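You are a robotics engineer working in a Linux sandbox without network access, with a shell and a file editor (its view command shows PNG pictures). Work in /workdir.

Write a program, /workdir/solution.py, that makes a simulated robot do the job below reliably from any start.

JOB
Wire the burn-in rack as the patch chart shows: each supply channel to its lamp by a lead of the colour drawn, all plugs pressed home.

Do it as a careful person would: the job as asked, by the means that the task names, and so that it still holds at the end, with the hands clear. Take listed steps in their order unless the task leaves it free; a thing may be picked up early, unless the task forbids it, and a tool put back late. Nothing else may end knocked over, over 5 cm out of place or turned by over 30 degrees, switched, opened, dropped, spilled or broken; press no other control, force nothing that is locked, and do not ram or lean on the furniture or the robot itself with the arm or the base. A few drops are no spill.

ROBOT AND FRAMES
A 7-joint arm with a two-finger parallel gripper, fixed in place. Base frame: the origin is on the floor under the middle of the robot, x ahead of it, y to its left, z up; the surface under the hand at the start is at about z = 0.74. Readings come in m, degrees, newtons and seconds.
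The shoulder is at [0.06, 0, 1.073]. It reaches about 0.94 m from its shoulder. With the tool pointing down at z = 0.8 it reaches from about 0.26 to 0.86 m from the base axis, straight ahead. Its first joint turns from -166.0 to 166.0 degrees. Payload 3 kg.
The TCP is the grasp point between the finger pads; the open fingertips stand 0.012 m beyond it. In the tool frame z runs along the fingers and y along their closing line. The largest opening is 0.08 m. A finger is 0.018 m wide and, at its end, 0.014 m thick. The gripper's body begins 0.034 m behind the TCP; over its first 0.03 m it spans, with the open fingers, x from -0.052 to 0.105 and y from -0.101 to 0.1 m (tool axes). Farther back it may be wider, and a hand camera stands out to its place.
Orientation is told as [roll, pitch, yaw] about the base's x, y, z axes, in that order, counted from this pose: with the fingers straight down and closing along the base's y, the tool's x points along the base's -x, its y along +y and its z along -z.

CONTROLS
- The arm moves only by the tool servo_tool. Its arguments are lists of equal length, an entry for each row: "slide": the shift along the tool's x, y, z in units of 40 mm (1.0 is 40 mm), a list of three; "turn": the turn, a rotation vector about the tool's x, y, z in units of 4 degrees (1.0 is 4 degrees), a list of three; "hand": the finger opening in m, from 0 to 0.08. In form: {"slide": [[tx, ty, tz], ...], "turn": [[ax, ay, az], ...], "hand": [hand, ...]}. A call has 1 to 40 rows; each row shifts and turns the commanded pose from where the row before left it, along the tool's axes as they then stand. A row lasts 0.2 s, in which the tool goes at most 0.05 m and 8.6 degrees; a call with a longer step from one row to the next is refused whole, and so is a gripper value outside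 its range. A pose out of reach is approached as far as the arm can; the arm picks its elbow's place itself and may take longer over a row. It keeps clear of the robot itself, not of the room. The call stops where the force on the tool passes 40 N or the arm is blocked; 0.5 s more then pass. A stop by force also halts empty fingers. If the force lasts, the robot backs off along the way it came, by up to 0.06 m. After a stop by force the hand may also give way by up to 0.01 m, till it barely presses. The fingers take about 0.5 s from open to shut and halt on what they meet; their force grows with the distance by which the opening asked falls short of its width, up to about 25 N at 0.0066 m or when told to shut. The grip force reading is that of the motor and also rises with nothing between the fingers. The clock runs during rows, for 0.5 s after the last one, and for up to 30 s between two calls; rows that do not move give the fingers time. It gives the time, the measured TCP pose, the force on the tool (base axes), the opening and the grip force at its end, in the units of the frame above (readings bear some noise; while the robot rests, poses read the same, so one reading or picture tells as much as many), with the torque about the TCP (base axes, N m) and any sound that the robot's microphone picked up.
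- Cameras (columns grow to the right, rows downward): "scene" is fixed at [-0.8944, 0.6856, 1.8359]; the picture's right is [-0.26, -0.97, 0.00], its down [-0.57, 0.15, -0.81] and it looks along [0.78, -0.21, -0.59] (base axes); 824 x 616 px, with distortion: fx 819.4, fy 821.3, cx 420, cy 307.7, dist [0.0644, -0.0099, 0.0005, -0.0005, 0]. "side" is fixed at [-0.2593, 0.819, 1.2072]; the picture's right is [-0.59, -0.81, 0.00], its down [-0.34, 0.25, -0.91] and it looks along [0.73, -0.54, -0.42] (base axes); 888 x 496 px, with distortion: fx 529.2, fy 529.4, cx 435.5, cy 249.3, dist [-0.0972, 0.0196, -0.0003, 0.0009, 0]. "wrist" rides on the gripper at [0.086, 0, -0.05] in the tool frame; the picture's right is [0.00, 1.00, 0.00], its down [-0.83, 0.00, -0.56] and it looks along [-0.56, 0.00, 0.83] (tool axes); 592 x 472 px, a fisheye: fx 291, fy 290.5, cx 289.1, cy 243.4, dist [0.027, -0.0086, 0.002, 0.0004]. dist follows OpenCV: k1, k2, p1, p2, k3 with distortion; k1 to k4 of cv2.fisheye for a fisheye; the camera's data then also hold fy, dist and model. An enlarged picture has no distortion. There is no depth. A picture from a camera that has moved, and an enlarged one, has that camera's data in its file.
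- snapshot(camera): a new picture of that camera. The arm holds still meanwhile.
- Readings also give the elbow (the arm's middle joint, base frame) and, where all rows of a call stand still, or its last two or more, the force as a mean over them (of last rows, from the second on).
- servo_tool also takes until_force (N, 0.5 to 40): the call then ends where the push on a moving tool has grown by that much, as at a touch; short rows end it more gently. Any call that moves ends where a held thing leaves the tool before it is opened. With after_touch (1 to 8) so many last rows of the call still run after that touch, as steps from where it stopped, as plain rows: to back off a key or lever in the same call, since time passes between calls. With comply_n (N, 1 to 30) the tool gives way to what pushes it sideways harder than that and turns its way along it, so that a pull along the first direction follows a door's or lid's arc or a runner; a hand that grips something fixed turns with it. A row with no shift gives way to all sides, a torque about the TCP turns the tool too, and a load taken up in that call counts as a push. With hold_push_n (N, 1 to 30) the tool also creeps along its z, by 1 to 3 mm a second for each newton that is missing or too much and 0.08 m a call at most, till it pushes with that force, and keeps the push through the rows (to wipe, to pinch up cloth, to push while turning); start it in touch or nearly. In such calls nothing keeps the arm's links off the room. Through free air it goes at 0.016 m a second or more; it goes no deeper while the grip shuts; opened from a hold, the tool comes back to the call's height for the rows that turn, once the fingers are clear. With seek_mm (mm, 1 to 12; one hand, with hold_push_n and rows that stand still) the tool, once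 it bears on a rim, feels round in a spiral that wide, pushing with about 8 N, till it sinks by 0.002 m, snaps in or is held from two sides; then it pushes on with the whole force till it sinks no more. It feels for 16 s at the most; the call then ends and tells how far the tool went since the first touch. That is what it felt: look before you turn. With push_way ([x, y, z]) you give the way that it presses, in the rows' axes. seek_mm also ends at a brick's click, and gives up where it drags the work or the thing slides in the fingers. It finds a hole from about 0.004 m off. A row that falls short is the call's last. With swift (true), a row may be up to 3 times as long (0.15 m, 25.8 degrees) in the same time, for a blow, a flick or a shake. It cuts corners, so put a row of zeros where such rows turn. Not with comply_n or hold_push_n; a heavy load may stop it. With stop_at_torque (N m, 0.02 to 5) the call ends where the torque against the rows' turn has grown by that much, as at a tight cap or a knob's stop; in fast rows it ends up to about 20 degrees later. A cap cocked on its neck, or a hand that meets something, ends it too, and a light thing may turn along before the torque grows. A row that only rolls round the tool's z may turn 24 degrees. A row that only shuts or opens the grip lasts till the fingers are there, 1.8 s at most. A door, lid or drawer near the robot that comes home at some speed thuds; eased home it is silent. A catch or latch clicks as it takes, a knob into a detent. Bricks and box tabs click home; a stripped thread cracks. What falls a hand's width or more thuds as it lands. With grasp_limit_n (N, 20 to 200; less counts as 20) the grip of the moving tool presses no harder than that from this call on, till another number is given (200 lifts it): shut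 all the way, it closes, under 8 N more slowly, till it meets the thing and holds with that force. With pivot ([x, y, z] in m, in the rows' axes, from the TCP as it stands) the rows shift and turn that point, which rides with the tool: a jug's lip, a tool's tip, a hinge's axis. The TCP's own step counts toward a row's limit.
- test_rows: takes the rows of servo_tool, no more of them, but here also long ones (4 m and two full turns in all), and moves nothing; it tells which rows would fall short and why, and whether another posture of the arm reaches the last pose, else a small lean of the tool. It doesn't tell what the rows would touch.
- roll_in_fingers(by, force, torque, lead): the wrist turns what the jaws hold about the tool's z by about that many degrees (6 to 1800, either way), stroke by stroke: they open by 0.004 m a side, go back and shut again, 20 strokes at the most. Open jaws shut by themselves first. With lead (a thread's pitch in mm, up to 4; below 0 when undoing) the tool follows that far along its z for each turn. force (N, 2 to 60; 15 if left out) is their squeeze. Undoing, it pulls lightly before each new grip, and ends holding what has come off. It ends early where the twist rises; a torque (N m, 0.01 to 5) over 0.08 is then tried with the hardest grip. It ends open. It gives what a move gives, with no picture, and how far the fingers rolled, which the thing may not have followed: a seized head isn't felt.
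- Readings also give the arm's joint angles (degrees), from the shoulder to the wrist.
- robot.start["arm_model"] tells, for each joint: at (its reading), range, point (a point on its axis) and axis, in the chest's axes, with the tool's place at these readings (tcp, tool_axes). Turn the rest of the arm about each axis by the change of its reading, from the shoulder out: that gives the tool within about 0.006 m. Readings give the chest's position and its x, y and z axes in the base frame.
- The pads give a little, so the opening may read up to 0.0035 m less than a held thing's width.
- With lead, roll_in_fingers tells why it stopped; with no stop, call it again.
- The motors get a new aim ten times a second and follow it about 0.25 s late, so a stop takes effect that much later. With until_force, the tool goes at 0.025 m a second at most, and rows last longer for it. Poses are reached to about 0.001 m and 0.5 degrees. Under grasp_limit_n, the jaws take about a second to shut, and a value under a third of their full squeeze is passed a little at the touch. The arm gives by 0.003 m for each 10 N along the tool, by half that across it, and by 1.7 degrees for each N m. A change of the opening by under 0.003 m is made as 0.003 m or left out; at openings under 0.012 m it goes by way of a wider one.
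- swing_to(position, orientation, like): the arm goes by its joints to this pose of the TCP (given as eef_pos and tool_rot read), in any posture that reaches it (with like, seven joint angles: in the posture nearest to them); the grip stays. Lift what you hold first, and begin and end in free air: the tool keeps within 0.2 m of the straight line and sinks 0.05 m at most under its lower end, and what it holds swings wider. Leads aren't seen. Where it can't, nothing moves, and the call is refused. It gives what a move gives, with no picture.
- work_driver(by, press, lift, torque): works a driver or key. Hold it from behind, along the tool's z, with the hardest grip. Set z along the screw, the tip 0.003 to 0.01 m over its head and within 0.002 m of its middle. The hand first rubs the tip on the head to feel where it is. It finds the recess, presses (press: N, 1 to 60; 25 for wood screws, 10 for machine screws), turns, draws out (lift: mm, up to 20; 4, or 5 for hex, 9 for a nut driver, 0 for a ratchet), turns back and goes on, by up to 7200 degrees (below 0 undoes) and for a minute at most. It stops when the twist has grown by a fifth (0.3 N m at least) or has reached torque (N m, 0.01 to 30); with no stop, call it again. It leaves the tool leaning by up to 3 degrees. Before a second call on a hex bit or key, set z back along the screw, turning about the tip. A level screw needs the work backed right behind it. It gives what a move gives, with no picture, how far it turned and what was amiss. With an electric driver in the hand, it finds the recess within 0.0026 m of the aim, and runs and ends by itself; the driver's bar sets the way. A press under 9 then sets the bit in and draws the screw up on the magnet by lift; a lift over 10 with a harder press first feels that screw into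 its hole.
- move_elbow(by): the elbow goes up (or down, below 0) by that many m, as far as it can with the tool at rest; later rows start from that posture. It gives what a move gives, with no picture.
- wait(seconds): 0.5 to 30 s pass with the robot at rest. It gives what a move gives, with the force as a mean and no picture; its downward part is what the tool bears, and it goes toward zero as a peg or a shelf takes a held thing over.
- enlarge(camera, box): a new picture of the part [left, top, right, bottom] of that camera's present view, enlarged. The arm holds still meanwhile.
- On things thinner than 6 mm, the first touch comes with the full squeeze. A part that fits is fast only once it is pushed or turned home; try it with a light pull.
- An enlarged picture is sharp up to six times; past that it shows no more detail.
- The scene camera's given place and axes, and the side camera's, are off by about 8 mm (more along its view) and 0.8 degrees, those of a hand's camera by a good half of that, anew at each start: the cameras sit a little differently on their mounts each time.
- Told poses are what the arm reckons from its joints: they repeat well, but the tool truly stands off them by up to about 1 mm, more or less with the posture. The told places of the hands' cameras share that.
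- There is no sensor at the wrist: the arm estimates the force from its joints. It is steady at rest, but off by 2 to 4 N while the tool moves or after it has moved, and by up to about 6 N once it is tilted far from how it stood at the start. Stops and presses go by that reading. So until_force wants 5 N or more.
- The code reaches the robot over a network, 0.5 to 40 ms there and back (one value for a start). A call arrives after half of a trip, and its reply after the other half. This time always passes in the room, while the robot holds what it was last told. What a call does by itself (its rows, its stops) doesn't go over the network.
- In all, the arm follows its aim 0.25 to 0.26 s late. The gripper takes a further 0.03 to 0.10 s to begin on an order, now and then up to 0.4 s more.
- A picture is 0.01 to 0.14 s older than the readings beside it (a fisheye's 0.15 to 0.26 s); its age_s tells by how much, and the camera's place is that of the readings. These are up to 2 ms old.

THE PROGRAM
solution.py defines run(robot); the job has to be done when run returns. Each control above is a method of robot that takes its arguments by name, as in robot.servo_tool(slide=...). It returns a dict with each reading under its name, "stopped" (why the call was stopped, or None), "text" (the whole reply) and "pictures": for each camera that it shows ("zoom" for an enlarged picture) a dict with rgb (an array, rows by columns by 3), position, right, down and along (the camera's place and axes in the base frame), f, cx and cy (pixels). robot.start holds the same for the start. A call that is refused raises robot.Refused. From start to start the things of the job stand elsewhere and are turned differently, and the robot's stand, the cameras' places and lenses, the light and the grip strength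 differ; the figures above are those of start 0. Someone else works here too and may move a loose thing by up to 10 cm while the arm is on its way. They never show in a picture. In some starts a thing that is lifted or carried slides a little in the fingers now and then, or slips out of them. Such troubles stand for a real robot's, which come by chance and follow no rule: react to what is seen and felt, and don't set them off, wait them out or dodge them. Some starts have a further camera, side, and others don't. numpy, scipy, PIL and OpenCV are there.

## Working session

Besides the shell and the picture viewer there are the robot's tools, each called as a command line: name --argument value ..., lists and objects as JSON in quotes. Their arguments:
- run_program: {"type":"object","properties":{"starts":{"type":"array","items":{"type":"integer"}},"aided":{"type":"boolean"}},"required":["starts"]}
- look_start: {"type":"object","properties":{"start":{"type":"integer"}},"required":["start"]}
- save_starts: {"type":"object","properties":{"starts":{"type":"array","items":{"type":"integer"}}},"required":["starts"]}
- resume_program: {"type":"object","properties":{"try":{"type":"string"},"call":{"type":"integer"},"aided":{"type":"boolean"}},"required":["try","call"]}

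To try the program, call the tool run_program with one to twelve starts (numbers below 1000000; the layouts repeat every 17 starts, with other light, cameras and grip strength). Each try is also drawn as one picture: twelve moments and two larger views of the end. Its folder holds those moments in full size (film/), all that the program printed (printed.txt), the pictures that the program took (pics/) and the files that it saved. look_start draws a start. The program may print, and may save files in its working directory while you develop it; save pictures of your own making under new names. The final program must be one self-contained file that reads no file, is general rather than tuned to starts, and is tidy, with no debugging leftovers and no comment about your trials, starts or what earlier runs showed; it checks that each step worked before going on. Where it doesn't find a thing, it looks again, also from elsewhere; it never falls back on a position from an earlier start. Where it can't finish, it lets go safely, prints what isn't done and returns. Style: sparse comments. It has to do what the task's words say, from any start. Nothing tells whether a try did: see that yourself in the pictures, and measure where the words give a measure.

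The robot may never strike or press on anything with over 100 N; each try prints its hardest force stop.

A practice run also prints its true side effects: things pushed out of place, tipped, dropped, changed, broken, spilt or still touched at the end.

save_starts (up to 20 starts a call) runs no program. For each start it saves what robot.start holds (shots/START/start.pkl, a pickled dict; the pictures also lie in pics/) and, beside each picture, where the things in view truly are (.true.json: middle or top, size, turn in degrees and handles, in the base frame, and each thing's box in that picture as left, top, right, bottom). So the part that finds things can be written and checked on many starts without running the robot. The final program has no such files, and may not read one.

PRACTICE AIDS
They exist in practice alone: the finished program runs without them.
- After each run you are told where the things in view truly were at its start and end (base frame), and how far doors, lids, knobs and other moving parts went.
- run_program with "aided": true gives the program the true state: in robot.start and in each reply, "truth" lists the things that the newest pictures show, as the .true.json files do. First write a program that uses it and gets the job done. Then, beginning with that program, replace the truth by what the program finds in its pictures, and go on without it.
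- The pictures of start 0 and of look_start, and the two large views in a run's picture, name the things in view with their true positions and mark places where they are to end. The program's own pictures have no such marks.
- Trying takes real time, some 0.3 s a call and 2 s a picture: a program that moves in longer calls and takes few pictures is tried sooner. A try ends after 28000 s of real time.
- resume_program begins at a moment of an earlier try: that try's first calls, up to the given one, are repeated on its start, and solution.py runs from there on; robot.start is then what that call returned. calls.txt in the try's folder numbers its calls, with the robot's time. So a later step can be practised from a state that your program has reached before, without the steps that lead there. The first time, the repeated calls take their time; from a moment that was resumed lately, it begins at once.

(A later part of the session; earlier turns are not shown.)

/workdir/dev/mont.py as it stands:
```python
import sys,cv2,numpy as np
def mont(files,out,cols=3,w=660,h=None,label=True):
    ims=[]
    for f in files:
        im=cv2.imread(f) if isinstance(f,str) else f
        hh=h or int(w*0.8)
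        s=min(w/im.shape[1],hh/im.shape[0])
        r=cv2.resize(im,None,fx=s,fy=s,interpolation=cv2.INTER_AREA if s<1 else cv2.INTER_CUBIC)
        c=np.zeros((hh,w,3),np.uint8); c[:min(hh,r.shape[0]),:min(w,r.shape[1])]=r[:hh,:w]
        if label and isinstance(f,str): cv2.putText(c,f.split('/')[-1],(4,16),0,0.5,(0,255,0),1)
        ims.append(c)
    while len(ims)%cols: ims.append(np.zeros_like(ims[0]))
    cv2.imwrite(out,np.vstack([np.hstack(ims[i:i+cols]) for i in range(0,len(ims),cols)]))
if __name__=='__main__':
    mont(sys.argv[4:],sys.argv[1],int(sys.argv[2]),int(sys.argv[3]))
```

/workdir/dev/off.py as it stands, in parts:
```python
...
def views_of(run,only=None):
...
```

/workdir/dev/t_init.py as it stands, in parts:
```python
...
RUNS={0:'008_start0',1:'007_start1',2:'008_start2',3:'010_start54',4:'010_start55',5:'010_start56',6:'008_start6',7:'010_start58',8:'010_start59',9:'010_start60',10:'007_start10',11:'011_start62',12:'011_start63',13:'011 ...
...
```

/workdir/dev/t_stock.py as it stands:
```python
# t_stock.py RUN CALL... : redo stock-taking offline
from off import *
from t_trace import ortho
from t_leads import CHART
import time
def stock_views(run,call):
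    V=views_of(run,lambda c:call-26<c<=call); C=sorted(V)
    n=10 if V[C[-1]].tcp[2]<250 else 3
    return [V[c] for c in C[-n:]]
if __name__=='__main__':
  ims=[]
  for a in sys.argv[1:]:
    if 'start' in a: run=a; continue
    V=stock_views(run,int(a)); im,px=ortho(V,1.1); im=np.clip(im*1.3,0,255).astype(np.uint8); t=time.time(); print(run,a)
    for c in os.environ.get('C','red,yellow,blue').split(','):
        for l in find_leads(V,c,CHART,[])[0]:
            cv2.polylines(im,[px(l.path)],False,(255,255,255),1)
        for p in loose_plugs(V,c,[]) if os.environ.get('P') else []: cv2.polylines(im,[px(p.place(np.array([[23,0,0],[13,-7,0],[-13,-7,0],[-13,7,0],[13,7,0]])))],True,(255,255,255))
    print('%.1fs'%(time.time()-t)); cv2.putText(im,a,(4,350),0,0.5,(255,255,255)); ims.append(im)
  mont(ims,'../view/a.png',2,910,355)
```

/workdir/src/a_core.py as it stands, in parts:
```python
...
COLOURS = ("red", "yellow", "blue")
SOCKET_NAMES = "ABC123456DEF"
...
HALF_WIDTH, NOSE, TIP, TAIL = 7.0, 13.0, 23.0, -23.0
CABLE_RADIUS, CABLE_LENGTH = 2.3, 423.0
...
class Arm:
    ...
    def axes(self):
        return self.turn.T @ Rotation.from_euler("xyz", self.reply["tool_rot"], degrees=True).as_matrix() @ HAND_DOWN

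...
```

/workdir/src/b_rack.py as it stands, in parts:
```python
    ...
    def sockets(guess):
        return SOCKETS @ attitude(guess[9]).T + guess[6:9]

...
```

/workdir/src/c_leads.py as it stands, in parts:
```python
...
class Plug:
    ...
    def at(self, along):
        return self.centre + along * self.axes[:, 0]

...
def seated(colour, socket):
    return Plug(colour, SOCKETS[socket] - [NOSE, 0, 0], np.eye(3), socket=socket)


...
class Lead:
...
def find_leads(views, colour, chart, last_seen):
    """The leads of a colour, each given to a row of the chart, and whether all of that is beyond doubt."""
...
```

```bash
cd /workdir && cat dev/build.sh dev/dbg_head.py dev/ed.py dev/sum.sh dev/t_init.py dev/off.py; nproc; ls runs/011_start63 runs/011_start63/film
```

```text
#!/bin/bash
# dev build: build.sh ; final build: build.sh final
cd /workdir
if [ "$1" = final ]; then
  cat src/*.py | grep -v '#DBG' > solution.py
else
  cat src/*.py dev/dbg_head.py $@ > solution.py
fi
python -m py_compile solution.py && wc -l solution.py
import pickle as _pk, time as _time
np.set_printoptions(precision=2, suppress=True, linewidth=220)
_LOG = open('log.txt', 'w'); _META = []; _T0 = _time.time()
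def dbg(*a): print(*a, file=_LOG, flush=True)
class Spy:
    def __init__(s, robot): s._r = robot; s.n = 0; s.start = robot.start; s.Refused = robot.Refused; s.truth = None
    def __getattr__(s, name):
        f = getattr(s._r, name)
        def call(**kw):
            rep = f(**kw); s.n += 1
            if rep.get('truth'): s.truth = rep['truth']
            for p in rep.get('pictures', {}).values(): p['call'] = s.n; p['truth'] = rep.get('truth')
            return rep
        return call
_view_of, _follow = Arm.view_of, Arm.follow
def _v(self, picture, *a, **k):
    v = _view_of(self, picture, *a, **k)
    if 'call' in picture:
        _META.append(dict(pic={k: x for k, x in picture.items() if k != 'rgb'}, position=v.position, axes=v.axes, tool=(self.position, self.axes), frame=(self.origin, self.turn), err=self.camera_error, gap=self.gap))
        _pk.dump(_META, open('meta.pkl', 'wb'))
    return v
def _f(self, poses, *a, **k):
    ok = _follow(self, poses, *a, **k); r = self.reply
    dbg('  #%d t=%.0f/%.0f' % (self.robot.n, r['time_s'], _time.time() - _T0), 'to', np.round(poses[-1][0], 1), 'err', np.round(self.position - poses[-1][0], 1), 'yaw %.0f' % self.yaw, 'F', np.round(self.force, 0), 'gap %.1f' % self.gap, 'J', ' '.join('%d' % j for j in r['joint angles']), self.heard, '' if ok else 'FAILED %s' % r['stopped'])
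    return ok
Arm.view_of, Arm.follow = _v, _f
def dbg2(*a): pass
def truth_near(arm, plug):
    T = [((np.array(x['centre']) * 1000 - arm.origin) @ arm.turn, x) for x in arm.robot.truth or [] if 'plug' in x['name']]
    if not T: return ''
    c, x = min(T, key=lambda t: np.linalg.norm(t[0] - plug.centre))
    return 'TRUTH off %s yaw %.0f tilt %s' % (np.round(plug.centre - c, 1), wrap(plug.yaw - x['yaw'] - 90 + bearing(arm.turn[:, 0])), x['tilt']) if np.linalg.norm(c - plug.centre) < 15 else ''
def sub(f, a, b):
    s=open(f).read(); assert s.count(a)==1, (f,s.count(a),a); open(f,'w').write(s.replace(a,b))
def between(f, a, b, new):
    s=open(f).read(); i=s.index(a); j=s.index(b,i) if b else len(s); open(f,'w').write(s[:i]+new+s[j:])
A,B,C,D,E=['/workdir/src/'+n+'.py' for n in ('a_core','b_rack','c_leads','d_hand','e_job')]
#!/bin/bash
# sum.sh RUNPREFIX : a short account of the runs
for d in /workdir/runs/$1*; do echo "== $(basename $d) $(grep -c thorough $d/log.txt) thorough, $(grep -c UNTWIST $d/log.txt) untwist"
grep "^CONNECT\|ASIDE\|OUTCOME\|^PRESS\|^CLEAR\|^UNPLUG\|  grasp\|^SEATS\|pop\|thud\|FAILED" $d/log.txt | python3 -c "
import sys,re
out=''
for l in sys.stdin:
    w=l.split(); n=[round(float(x)) for x in re.findall(r'-?\d+\.?\d*',l)]
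    if w[0]=='CONNECT': out+=' | %s%s(%d,%d)'%(w[1][0],w[-3],n[0],n[1])
    elif w[0]=='grasp':
        c=re.search(r'cost (\S+)',l).group(1); out+='' if c=='0.0' else ' c'+c.split('.')[0]
    elif w[0]=='ASIDE': out+=' ASIDE'
    elif w[0]=='OUTCOME': out+=' ok' if w[1]=='home' else ' OUT'
    elif w[0] in('PRESS','UNPLUG','CLEAR'): out+=' | %s %s'%(w[0],w[1])
    elif w[0]=='SEATS': x=[float(v) for v in re.findall(r'[A-F1-6]([-+]\d+\.\d)',l)]; out+=' | SEATS%s n%d %.1f..%.1f'%(w[1],len(x),min(x+[9]),max(x+[-9]))
    else: out+=' ['+w[0]+(' pop' if 'pop' in l else '')+(' thud' if 'thud' in l else '')+(' short' if 'FAILED None' in l else ' '+re.sub(r'.*row \d+: ','',l)[:22].strip() if 'FAILED' in l else '')+']'
print(out)"
done
from off import *
RUNS={0:'008_start0',1:'007_start1',2:'008_start2',3:'010_start54',4:'010_start55',5:'010_start56',6:'008_start6',7:'010_start58',8:'010_start59',9:'010_start60',10:'007_start10',11:'011_start62',12:'011_start63',13:'011_start64',14:'011_start65',15:'011_start66',16:'011_start67'}
def first_views(run):
    log=open(f'../runs/{run}/log.txt').read().split('\n')
    c=int(next(l for l in log if l.startswith('STOCK')).split()[1])
    return list(views_of(run,lambda k:c-6<k<=c).values())
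def ortho3(V,s=1.0):
    X,Y=np.mgrid[10:-345:-s,450:-450:-s]; P=np.stack([X,Y,0*X+3],-1)
    k=np.argmin([np.abs(Y-v.tcp[1]) for v in V],0); im=np.zeros(X.shape+(3,),np.uint8)
    for i,v in enumerate(V): im[k==i]=v.warp(v.rgb,P)[k==i][:,::-1]
    return np.clip(im*(150/np.median(im)),0,255).astype(np.uint8)
if __name__=='__main__':
  ims=[]
  for k in map(int,sys.argv[1:]):
    im=ortho3(first_views(RUNS[k])); cv2.putText(im,str(k),(4,345),0,0.8,(0,0,0),2); ims.append(im)
  mont(ims,'../view/a.png',2,900,355)
import sys,glob,pickle,os
import numpy as np,cv2
sys.path.insert(0,'/workdir/dev')
from mont import mont
np.set_printoptions(precision=2,suppress=True,linewidth=220)
def dbg(*a): print(*a)
def dbg2(*a):
    if os.environ.get("V"): print(*a)
for f in sorted(glob.glob('/workdir/src/*.py')): exec(compile(open(f).read(),f,'exec'))
def views_of(run,only=None):
    out={}
    F=sorted([f for f in glob.glob(f"/workdir/runs/{run}/pics/*.png") if not os.path.basename(f).startswith('000_')],key=lambda f:int(os.path.basename(f).split('_')[0]))
    M=pickle.load(open(f'/workdir/runs/{run}/meta.pkl','rb'))
    if len(F)!=len(M): print('pictures',len(F),'meta',len(M))
    for m,f in zip(M,F):
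        p=dict(m['pic'])
        if only and not only(p['call']): continue
        p['rgb']=cv2.imread(f)[:,:,::-1].copy()
        v=View(p,m['position'],m['axes']); v.meta=m; v.tool_axes=m['tool'][1]; v.tcp=m['tool'][0]; out[p['call']]=v
    return out
def truth_of(v):
    o,T=v.meta['frame']
    return [(x['name'].split()[0],(np.array(x['centre'])*1000-o)@T,x['yaw']+90-bearing(T[:,0]),x['tilt']) for x in v.picture['truth'] or [] if 'plug' in x['name']]
2
runs/011_start63:
calls.txt
film
film.png
log.txt
meta.pkl
pics
printed.txt
solution.py

runs/011_start63/film:
00_0s.png
01_38s.png
02_72s.png
03_116s.png
04_158s.png
05_231s.png
06_308s.png
07_434s.png
08_537s.png
09_745s.png
10_872s.png
11_978s.png
```

View /workdir/start0/pics/000_scene.png

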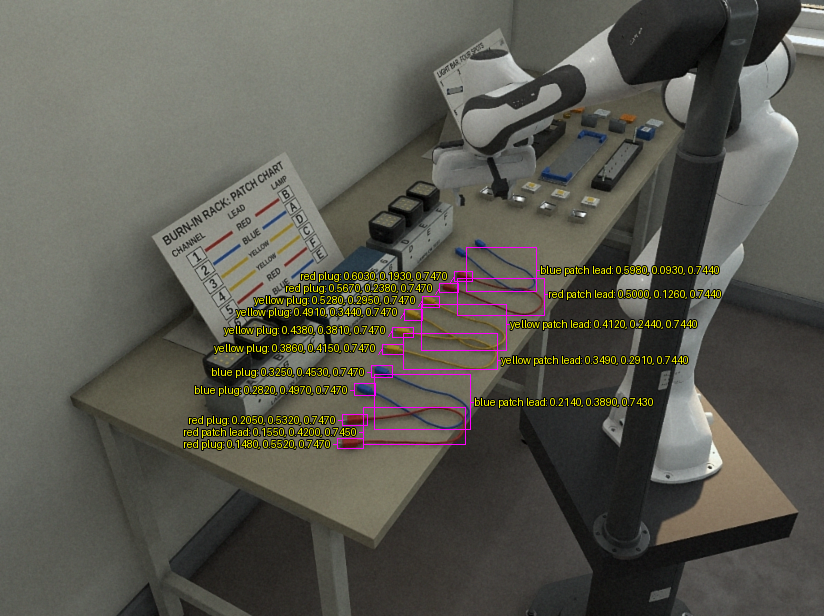

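```bash
cd /workdir/dev && python t_init.py 0 2 12 15 9 11 && cp ../view/a.png ../view/b.png && python t_init.py 1 3 4 5 6 7 && cp ../view/a.png ../view/c.png && python t_init.py 8 10 13 14 16
```

```text
(no output)
```

View /workdir/view/b.png

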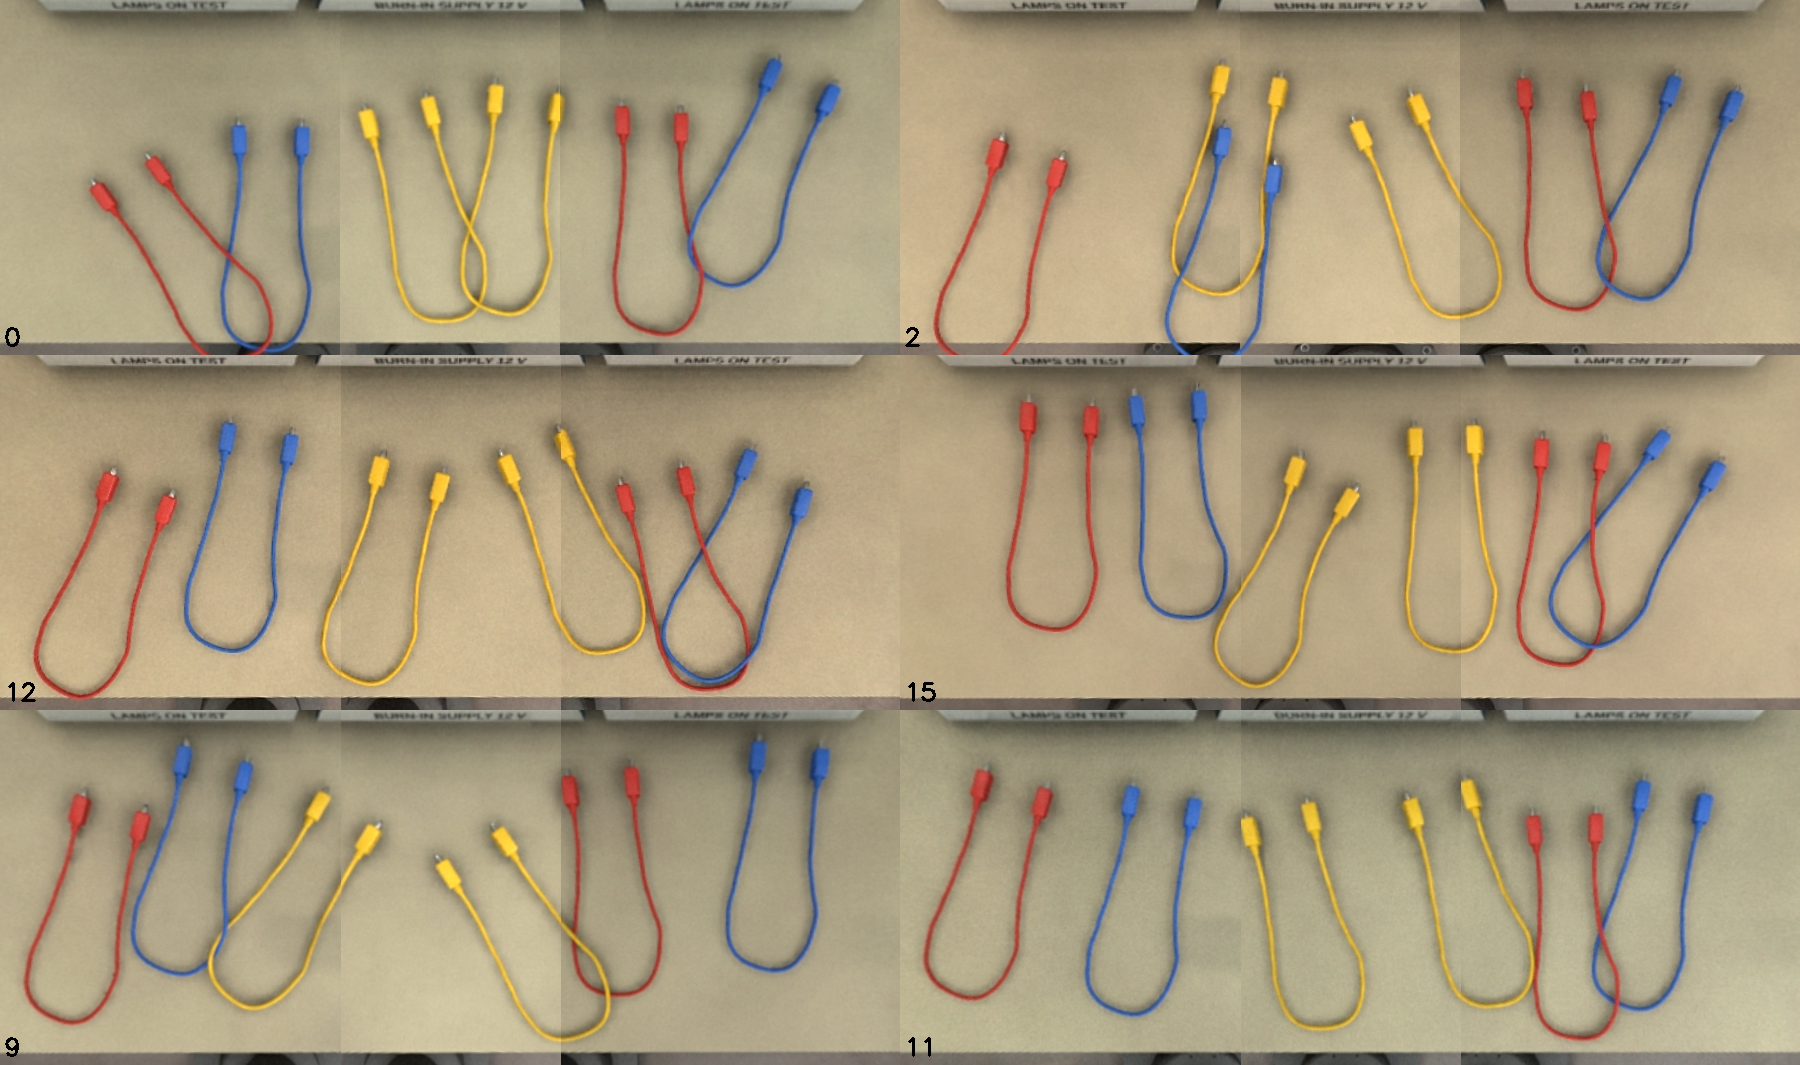

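View /workdir/view/c.png

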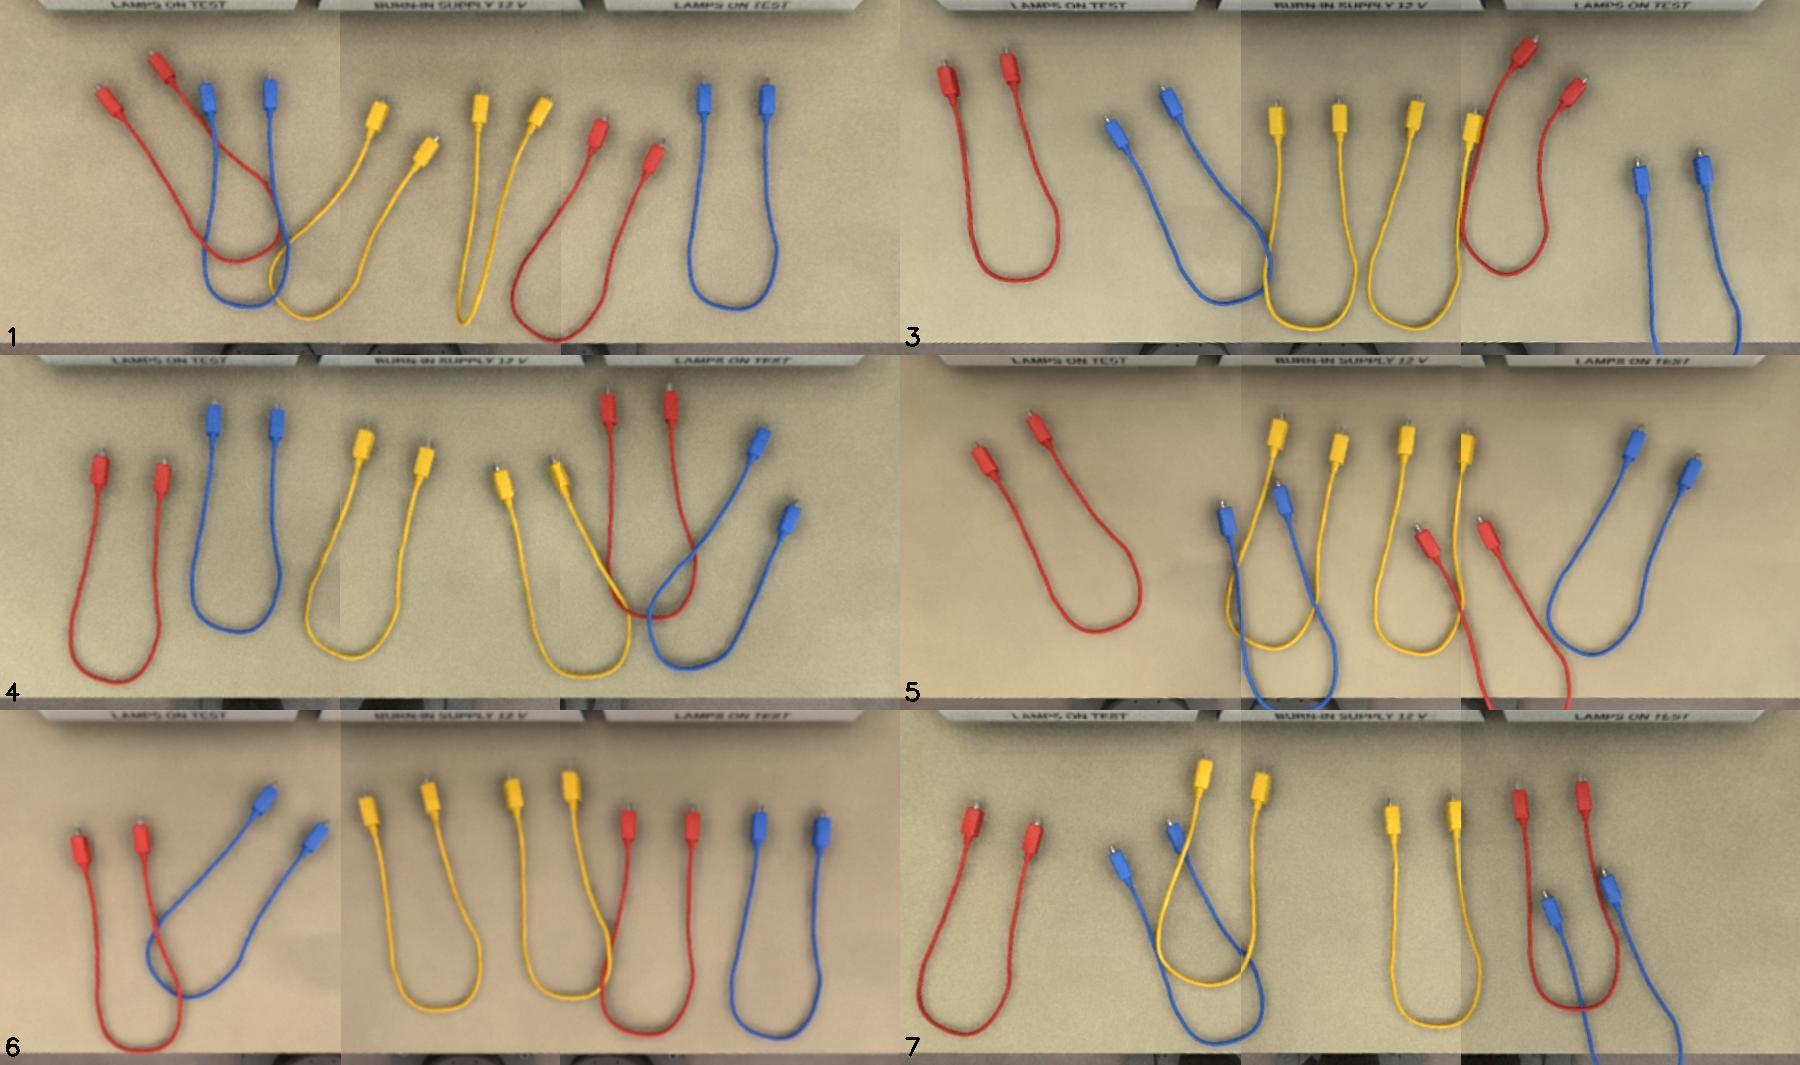

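View /workdir/view/a.png

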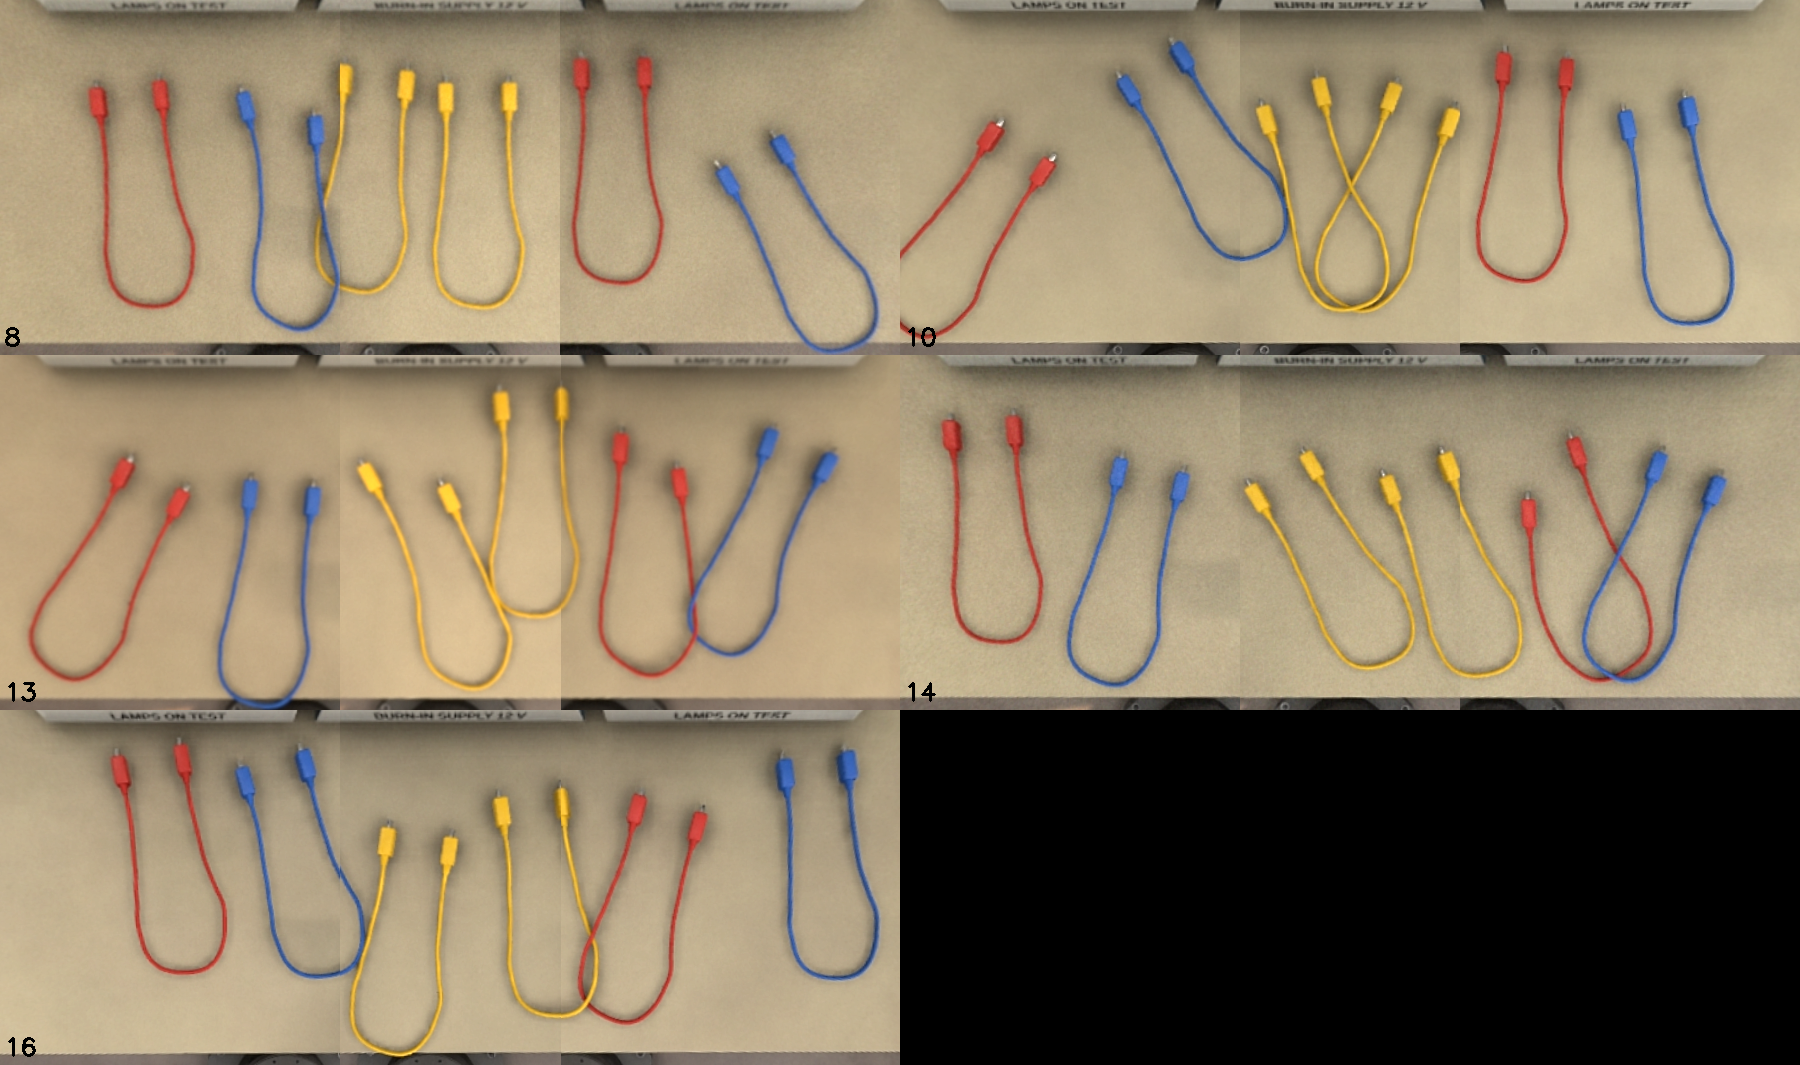

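```bash
cd /workdir/dev && cat > mk_data.py <<'EOF'
from off import *
import multiprocessing as mp
from t_init import RUNS
CHART=[(3,1,'red'),(4,0,'blue'),(5,9,'yellow'),(6,2,'yellow'),(7,11,'red'),(8,10,'blue')]
def dbg(*a): pass
import off; off.dbg=dbg
def one(run):
    f=f'/workdir/dev/data/{run}.pkl'
    if os.path.exists(f): return
    cv2.setNumThreads(1)
    log=open(f'../runs/{run}/log.txt').read().split('\n')
    st=[(i,int(l.split()[1]),'thorough' in l) for i,l in enumerate(log) if l.startswith('STOCK')]
    V=views_of(run)
    out=[]; last=[]
    for k,(i,c,th) in enumerate(st[:22]):
        if k+1<len(st) and st[k+1][2]: continue
        c0=st[k-1][1] if th else c
        views=[v for n,v in V.items() if c0-8<n<=c and v.fisheye and v.tcp[2]>195]
        found=[find_leads(views,col,CHART,last) for col in COLOURS]
        last=[l for ls,_ in found for l in ls]
        j=st[k+1][0] if k+1<len(st) else len(log)
        out.append(dict(call=c,calls=[v.picture['call'] for v in views],clear=[c for _,c in found],log=[l for l in log[i:j] if not l.startswith('  #') or 'FAILED' in l or 'pop' in l],
            leads=[dict(sockets=l.sockets,path=l.path,ends=[dict(p.__dict__) for p in l.ends]) for l in last]))
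        for v in views: v._edges.clear(); [v.__dict__.pop(a,None) for a in ('tint','other_tints','grey')]
    pickle.dump(out,open(f,'wb')); print(run,len(out),flush=True)
if __name__=='__main__':
    os.makedirs('data',exist_ok=True)
    runs=[os.path.basename(d) for p in sys.argv[1:] for d in sorted(glob.glob(f'../runs/{p}*'))]
    with mp.Pool(2) as P: P.map(one,runs,1)
EOF
export OMP_NUM_THREADS=1 OPENBLAS_NUM_THREADS=1; time python mk_data.py 010 011 008_start0 008_start2 008_start6 007_start1 2>&1 | tail -20
```

```text
Still running in the background as job /tmp/bash_jobs.1000/795260814e58 (pid 4935).
```

```bash
cd /workdir/dev && ls data; cat /tmp/bash_jobs.1000/795260814e58/stdout; cat t_seq.py; bash sum.sh 011
```

```text
010_start54.pkl
010_start55.pkl
010_start56.pkl
010_start58.pkl
010_start59.pkl
010_start60.pkl
011_start62.pkl
# t_seq.py RUN Y0 Y1 CALL0 CALL1 : orthos of the stock-takings between two calls
from off import *
from t_stock import stock_views
ims=[]; a=sys.argv[1:]
while a:
    run,y0,y1,c0,c1=a[0],*map(int,a[1:5]); a=a[5:]
    log=open(f'../runs/{run}/log.txt').read().split('\n')
    for i,l in enumerate(log):
        if l.startswith('STOCK') and 'thorough' not in l and c0<=int(l.split()[1])<=c1:
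            c=int(l.split()[1]); V=list(views_of(run,lambda k:c-6<k<=c).values())
            v=min(V,key=lambda v:abs(v.tcp[1]-(y0+y1)/2))
            X,Y=np.mgrid[20:-345:-1.0,y0:y1:-1.0]
            im=np.clip(v.warp(v.rgb,np.stack([X,Y,0*X+15],-1))[:,:,::-1]*1.35,0,255).astype(np.uint8).copy()
            nxt=next((m for m in log[i:] if m.startswith(('CONNECT','PRESS','CLEAR','SEATS'))),'').split()
            cv2.putText(im,'%s %d %s'%(run[9:],c,' '.join(nxt[:2]+nxt[-3:-2])),(4,355),0,0.5,(255,255,255)); ims.append(im)
mont(ims,'../view/a.png',4,480,365)
== 011_start62 0 thorough, 1 untwist
 | y4(-98,39) ok | yC(-113,99) ok | r1(-84,307) ok | rB(-64,364) c9 ok | yD(-76,-121) ok | y3(-94,-61) ok | b6(-77,-290) ok | bE(-89,-349) ok | b2(-94,158) c8 ok | bA(-82,220) ok | r5(-111,-184) c18 ok | rF(-109,-239) c12 ok | SEATS384 n12 -0.2..1.0 | PRESS E | SEATS408 n12 0.4..1.0
== 011_start63 0 thorough, 1 untwist
 | y4(-123,11) ok | yC(-107,71) ok | y3(-105,-57) ok | yD(-79,-114) ok | r1(-145,283) ok | rB(-117,339) ok | b6(-100,-294) ok | bE(-136,-351) ok | b2(-85,162) c8 ok | bA(-74,223) ok | r5(-131,-175) c26 ASIDE | r5(-193,-120) c13 ok | PRESS 5 | rF(-110,-204) ok | PRESS 5 | SEATS433 n12 -2.2..0.6 | PRESS 5 | SEATS457 n12 -2.1..0.4 | PRESS 5 | SEATS481 n12 -2.2..0.6 | PRESS 5 | SEATS505 n12 -2.1..0.8 | PRESS 5 | SEATS529 n12 -2.3..0.7 | PRESS 5 | SEATS553 n12 -2.0..0.7
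== 011_start64 1 thorough, 2 untwist
 | r1(-138,272) ok | rB(-106,324) ok | b2(-136,139) c17 ok | bA(-129,201) c5 ok | y4(-134,1) ok | yC(-114,79) ok | y3(-44,-50) c5 ok | yD(-40,-111) ok | b6(-80,-316) ok | bE(-103,-373) ok | r5(-84,-170) c11 ok | rF(-108,-227) c6 ok [#379 short] | SEATS386 n12 -1.1..0.8 | PRESS B [#387 short] [#388 short] [#390 the force on the tool] [#391 short] [#392 short] [#394 short] [#396 short] [#413 short] | SEATS420 n12 -0.2..0.7
== 011_start65 0 thorough, 1 untwist
 | r1(-68,334) [#36 short] [#40 short] ok | rB(-70,395) [#64 short] [#68 short] c12 ok | b2(-123,172) ok | bA(-108,232) c8 ok | y4(-102,38) ok | yC(-133,91) ok | y3(-125,-39) ok | yD(-102,-97) ok | b6(-102,-305) ok | bE(-123,-358) ok | r5(-148,-178) c5 ok | rF(-88,-226) c0 ok [#375 short] | SEATS382 n12 0.3..0.9
== 011_start66 3 thorough, 1 untwist
 | r1(-59,259) ok | rB(-53,320) c6 ok | b2(-42,152) ok | bA(-47,214) ok | y4(-137,3) ok | yC(-107,54) ok | yD(-76,-126) ok | y3(-78,-64) ok | b6(-81,-306) ok | bE(-111,-362) [#291 short] [#295 short] ok | r5(-89,-192) c59 ASIDE [#328 the force on the tool] [#330 the force on the tool] | r5(-89,-193) c62 ASIDE [#350 the force on the tool] [#352 the force on the tool] | r5(-88,-193) c66 ASIDE [#377 pop] | b6(-127,-115) ok | r5(-134,-170) c17 | r5(-88,-179) c29 ok | rF(-72,-80) c38 ASIDE [#474 the force on the tool] | rF(-75,-72) c44 ASIDE [#496 the force on the tool] | rF(-75,-71) c49 ASIDE [#518 the force on the tool] | rF(-78,-83) c44 ASIDE [#540 the force on the tool] | rF(-79,-80) c25 | rF(-80,-83) c36 | rF(-68,-62) c63 ASIDE [#604 the force on the tool] | rF(-74,-63) c40 [#628 pop] [#633 the force on the tool] [#638 the force on the tool] [#643 the force on the tool] [#648 the force on the tool] OUT | rF(-118,-70) c34 [#709 short] | SEATS710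 n10 -1.3..1.1 | PRESS 6 [#753 short] | SEATS754 n10 -0.2..0.8 | PRESS D [#797 short] | SEATS798 n10 -0.1..0.9
== 011_start67 0 thorough, 1 untwist
 | r1(-42,267) ok | rB(-53,327) c3 ok | b2(-47,146) c3 ok | bA(-64,206) ok | y4(-132,2) ok | yC(-123,63) ok | y3(-93,-50) ok | yD(-84,-112) ok | b6(-55,-334) ok | bE(-47,-393) [#289 short] c12 [#298 the force on the tool] ok | rF(-107,-247) c11 ok | r5(-53,-210) c59 ASIDE [#360 the force on the tool] | r5(-55,-211) c46 ASIDE [#382 the force on the tool] | r5(-51,-206) c69 ASIDE [#403 the force on the tool] | r5(-56,-210) c49 ASIDE [#424 the force on the tool] | PRESS D | r5(-63,-223) c20 [#459 the force on the tool] ok | PRESS 5 | SEATS503 n12 -0.5..1.3 | PRESS D | SEATS527 n12 0.2..1.2
== 011_start77 2 thorough, 1 untwist
 | b6(-41,-308) ok | bE(-49,-370) c12 ok | PRESS E | PRESS E | PRESS E | r5(-75,-123) c10 ok | PRESS 5 | PRESS 6 | PRESS E | PRESS E | PRESS E | rF(-66,-185) ok | PRESS 5 | PRESS F | PRESS F | PRESS F | PRESS F | PRESS F | PRESS F | PRESS F | PRESS F | PRESS 6 | PRESS E | PRESS E | y3(-156,0) ok | PRESS 5 | PRESS 3 | PRESS 5 | yD(-124,-55) ok | PRESS 5 | PRESS 3 | PRESS D | PRESS D | PRESS D | PRESS D | PRESS D | PRESS D | PRESS D | PRESS D | PRESS 6 | bA(-43,265) ok | PRESS 5 | PRESS 3 | PRESS 6 | b2(-59,204) ok | yC(-88,133) c11 ok | PRESS 3 | PRESS 5 | y4(-121,79) c1 ok | PRESS 5 | PRESS 4 | PRESS 3 | r1(-108,307) c11 ok | PRESS 4 | PRESS 3 | rB(-88,367) c6 ok | PRESS C | PRESS 4 | PRESS 3 | SEATS1170 n12 -3.5..0.4 | PRESS 6 | SEATS1208 n12 -3.6..0.2
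```

```bash
cd /workdir/dev && cat > t_pred.py <<'EOF'
from off import *
def load(run):
    D=pickle.load(open(f'/workdir/dev/data/{run}.pkl','rb'))
    for s in D:
        L=[]
        for l in s['leads']:
            ends=[Plug(**e) for e in l['ends']]; path=l['path']
            if np.linalg.norm(path[0]-ends[0].at(TAIL))>1: path=path[::-1]
            L.append(Lead(ends,l['sockets'],path))
        s['leads']=L
    return D
def moves():
    for f in sorted(glob.glob('data/*.pkl')):
        run=os.path.basename(f)[:-4]; D=load(run)
        for s,t in zip(D,D[1:]):
            if not all(s['clear']) or not all(t['clear']): continue
            for a in s['leads']:
                for b in t['leads']:
                    if a.sockets==b.sockets:
                        ch=[k for k in (0,1) if a.ends[k].socket is None and b.ends[k].socket==a.sockets[k]]
                        if len(ch)==1: yield run,s,t,a,b,ch[0]
if __name__=='__main__':
    M=list(moves()); print(len(M))
    ims=[]
    for run,s,t,a,b,k in M[:int(sys.argv[1])][-40:]:
        im=np.full((200,300,3),255,np.uint8); yc=a.path[:,1].mean()
        uv=lambda p:np.int32(np.stack([150-(p[...,1]-yc)*.55,5-p[...,0]*.55],-1))
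        for l in s['leads']: cv2.polylines(im,[uv(l.path)],False,(200,200,200),1)
        cv2.polylines(im,[uv(a.path)],False,(255,0,0),1); cv2.polylines(im,[uv(b.path)],False,(0,0,255),2)
        cv2.putText(im,run[9:]+' '+SOCKET_NAMES[a.sockets[k]]+' d%.0f'%np.linalg.norm(a.ends[1-k].centre-b.ends[1-k].centre),(2,195),0,0.45,(0,0,0)); ims.append(im)
    mont(ims,'../view/a.png',6,300,200)
EOF
python t_pred.py 36
```

```text
84
```

View /workdir/view/a.png

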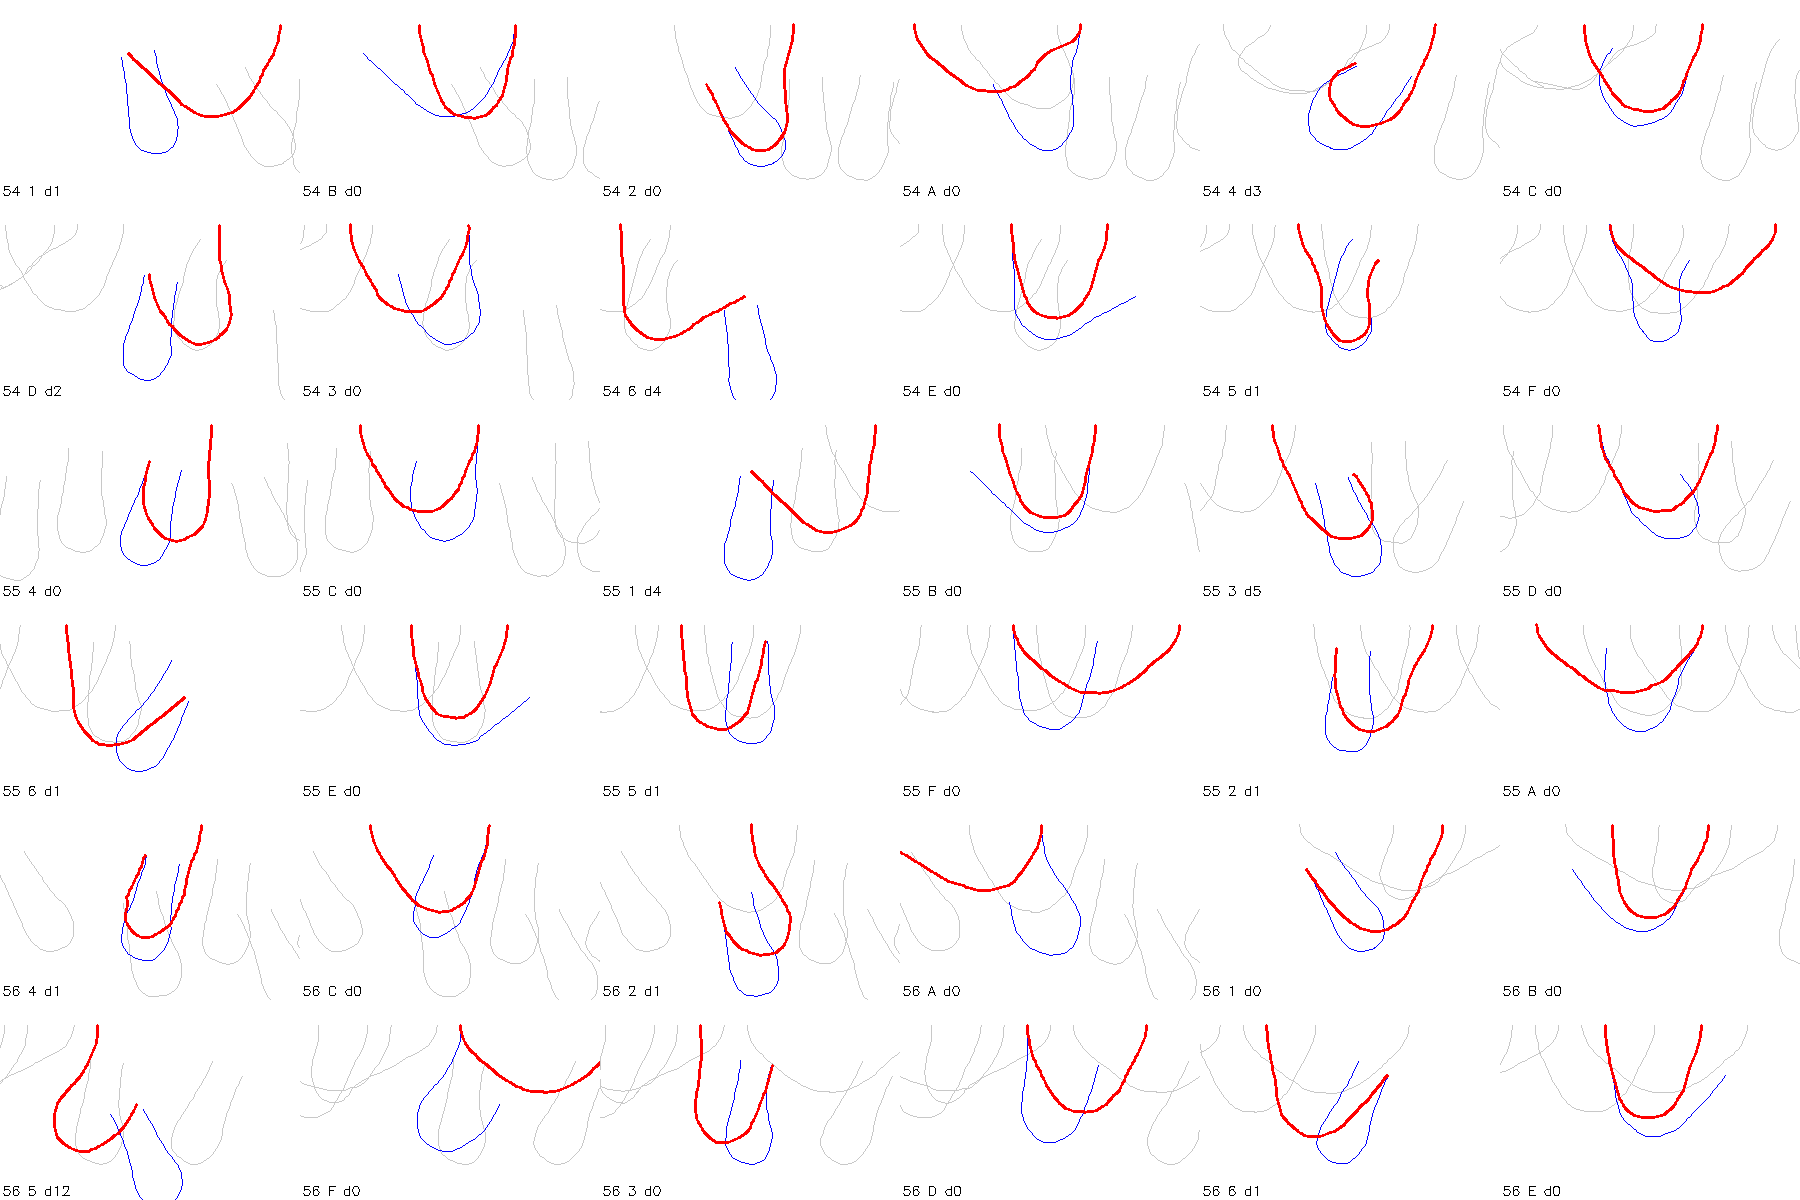

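```bash
cd /workdir/dev && cat > t_pred2.py <<'EOF'
from t_pred import *
from scipy.optimize import minimize
M=list(moves()); print(len(M))
def course(ends,p):
    t=np.linspace(0,1,60)[:,None]
    a,b=(e.at(TAIL) if e.socket is not None else e.centre for e in ends)
    ways=[]
    for e,here,there in zip(ends,(a,b),(b,a)):
        if e.socket is not None: ways.append(-e.axes[:,0]+p[4]*(there-here)/300*[0,1,0])
        else: ways.append(-p[0]*e.axes[:,0]-[p[1],0,0]+p[2]*(there-here)/300*[0,1,0])
    L=CABLE_LENGTH*p[3]+23*sum(e.socket is None for e in ends)
    curves=[(1-t)**2*(1+2*t)*a+t**2*(3-2*t)*b+3*t*(1-t)*k*((1-t)*ways[0]+t*ways[1]) for k in np.arange(20,340,4.)]
    ln=np.array([np.linalg.norm(np.diff(c,axis=0),axis=1).sum() for c in curves])
    k=np.interp(L,np.maximum.accumulate(ln),np.arange(20,340,4.))
    return (1-t)**2*(1+2*t)*a+t**2*(3-2*t)*b+3*t*(1-t)*k*((1-t)*ways[0]+t*ways[1])
def err(p,m):
    run,s,t,a,b,k=m
    ends=list(a.ends); ends[k]=seated(ends[k].colour,a.sockets[k])
    if ends[1-k].socket is not None: ends[1-k]=seated(ends[k].colour,a.sockets[1-k])
    c=course(ends,p); c=np.vstack([c,(c[1:]+c[:-1])/2])
    return np.linalg.norm((b.path[:,None]-c)[...,:2],axis=2).min(axis=1).mean()
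for name,S in (('half',[m for m in M if m[4].loose]),('full',[m for m in M if not m[4].loose])):
    r=minimize(lambda p:np.mean([err(p,m) for m in S]),[0.3,0.5,0.3,0.97,0.05],method='Nelder-Mead',options=dict(maxfev=120))
    print(name,len(S),r.x,r.fun,np.percentile([err(r.x,m) for m in S],[50,80,95]), 'plain',np.mean([err([0,1,0,0.97,0],m) for m in S]))
EOF
time python t_pred2.py; ls data
```

```text
84
half 42 [ 0.65 -0.03  0.03  0.99  0.09] 15.480267785721201 [13.39 21.34 30.19] plain 19.15518354974681
full 42 [-0.53  0.75  0.91  0.98  0.21] 4.232694618549229 [3.68 4.53 8.54] plain 6.16544848474175
010_start54.pkl
010_start55.pkl
010_start56.pkl
010_start58.pkl
010_start59.pkl
010_start60.pkl
011_start62.pkl
011_start64.pkl
real	0m54.755s
user	0m37.362s
sys	0m0.104s
```

```bash
cd /workdir/dev && cat > t_pred3.py <<'EOF'
from t_pred import *
from scipy.optimize import minimize
M=list(moves()); print(len(M))
def course(lead,ends,p):
    kb,kf,n=np.exp(p[0]),np.exp(p[1]),30
    P=np.vstack([lead.ends[0].centre,lead.path[2:-2:3] ,lead.ends[1].centre])[:,:2]
    s=np.append(0,np.cumsum(np.linalg.norm(np.diff(P,axis=0),axis=1)))
    N=21
    P=np.column_stack([np.interp(np.linspace(0,s[-1],N),s,c) for c in P.T])
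    h=(CABLE_LENGTH+46)*p[2]/(N-1)
    I=np.eye(N); D1=np.diff(I,axis=0); D2=np.diff(I,2,axis=0)
    w=np.zeros(N); T=np.zeros((N,2))
    for e,i,j in zip(ends,(0,-1),(1,-2)):
        w[i]=1e3;T[i]=e.centre[:2]
        if e.socket is not None: w[j]=1e3;T[j]=e.at(-h)[:2]
    fr=np.full(N,kf)
    A=np.linalg.inv(kb*D2.T@D2+D1.T@D1+np.diag(w+fr))
    X=P.copy()
    for it in range(n):
        d=D1@X; d*=h/np.linalg.norm(d,axis=1,keepdims=True)
        X=A@(D1.T@d+w[:,None]*T+fr[:,None]*(P*p[3]+X*(1-p[3])-[p[4],0]))
    return np.column_stack([np.interp(np.linspace(0,N-1,120),np.arange(N),c) for c in X.T])
def err(p,m):
    run,s,t,a,b,k=m
    ends=list(a.ends); ends[k]=seated(ends[k].colour,a.sockets[k])
    if ends[1-k].socket is not None: ends[1-k]=seated(ends[k].colour,a.sockets[1-k])
    c=course(a,ends,p)
    return np.linalg.norm((b.path[:,None,:2]-c),axis=2).min(axis=1).mean()
for name,S in (('half',[m for m in M if m[4].loose]),('full',[m for m in M if not m[4].loose])):
    x0=np.array([-2,-6,0.98,0.5,20])
    r=minimize(lambda p:np.mean([err(p,m) for m in S]),x0,method='Nelder-Mead',options=dict(maxfev=250,initial_simplex=np.vstack([x0,x0+np.diag([1,1,.02,.3,30])])))
    print(name,len(S),r.x,r.fun,np.percentile([err(r.x,m) for m in S],[50,80,95]))
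EOF
time python t_pred3.py; ls data
```

```text
108
half 54 [   1.1    -7.64    1.12    1.12 -116.15] 12.411714100446977 [10.76 15.59 29.31]
full 54 [ -2.48  -6.7    0.94   0.18 142.5 ] 3.8542327920937964 [3.   4.05 9.2 ]
010_start54.pkl
010_start55.pkl
010_start56.pkl
010_start58.pkl
010_start59.pkl
010_start60.pkl
011_start62.pkl
011_start63.pkl
011_start64.pkl
real	0m46.031s
user	0m32.149s
sys	0m0.058s
```

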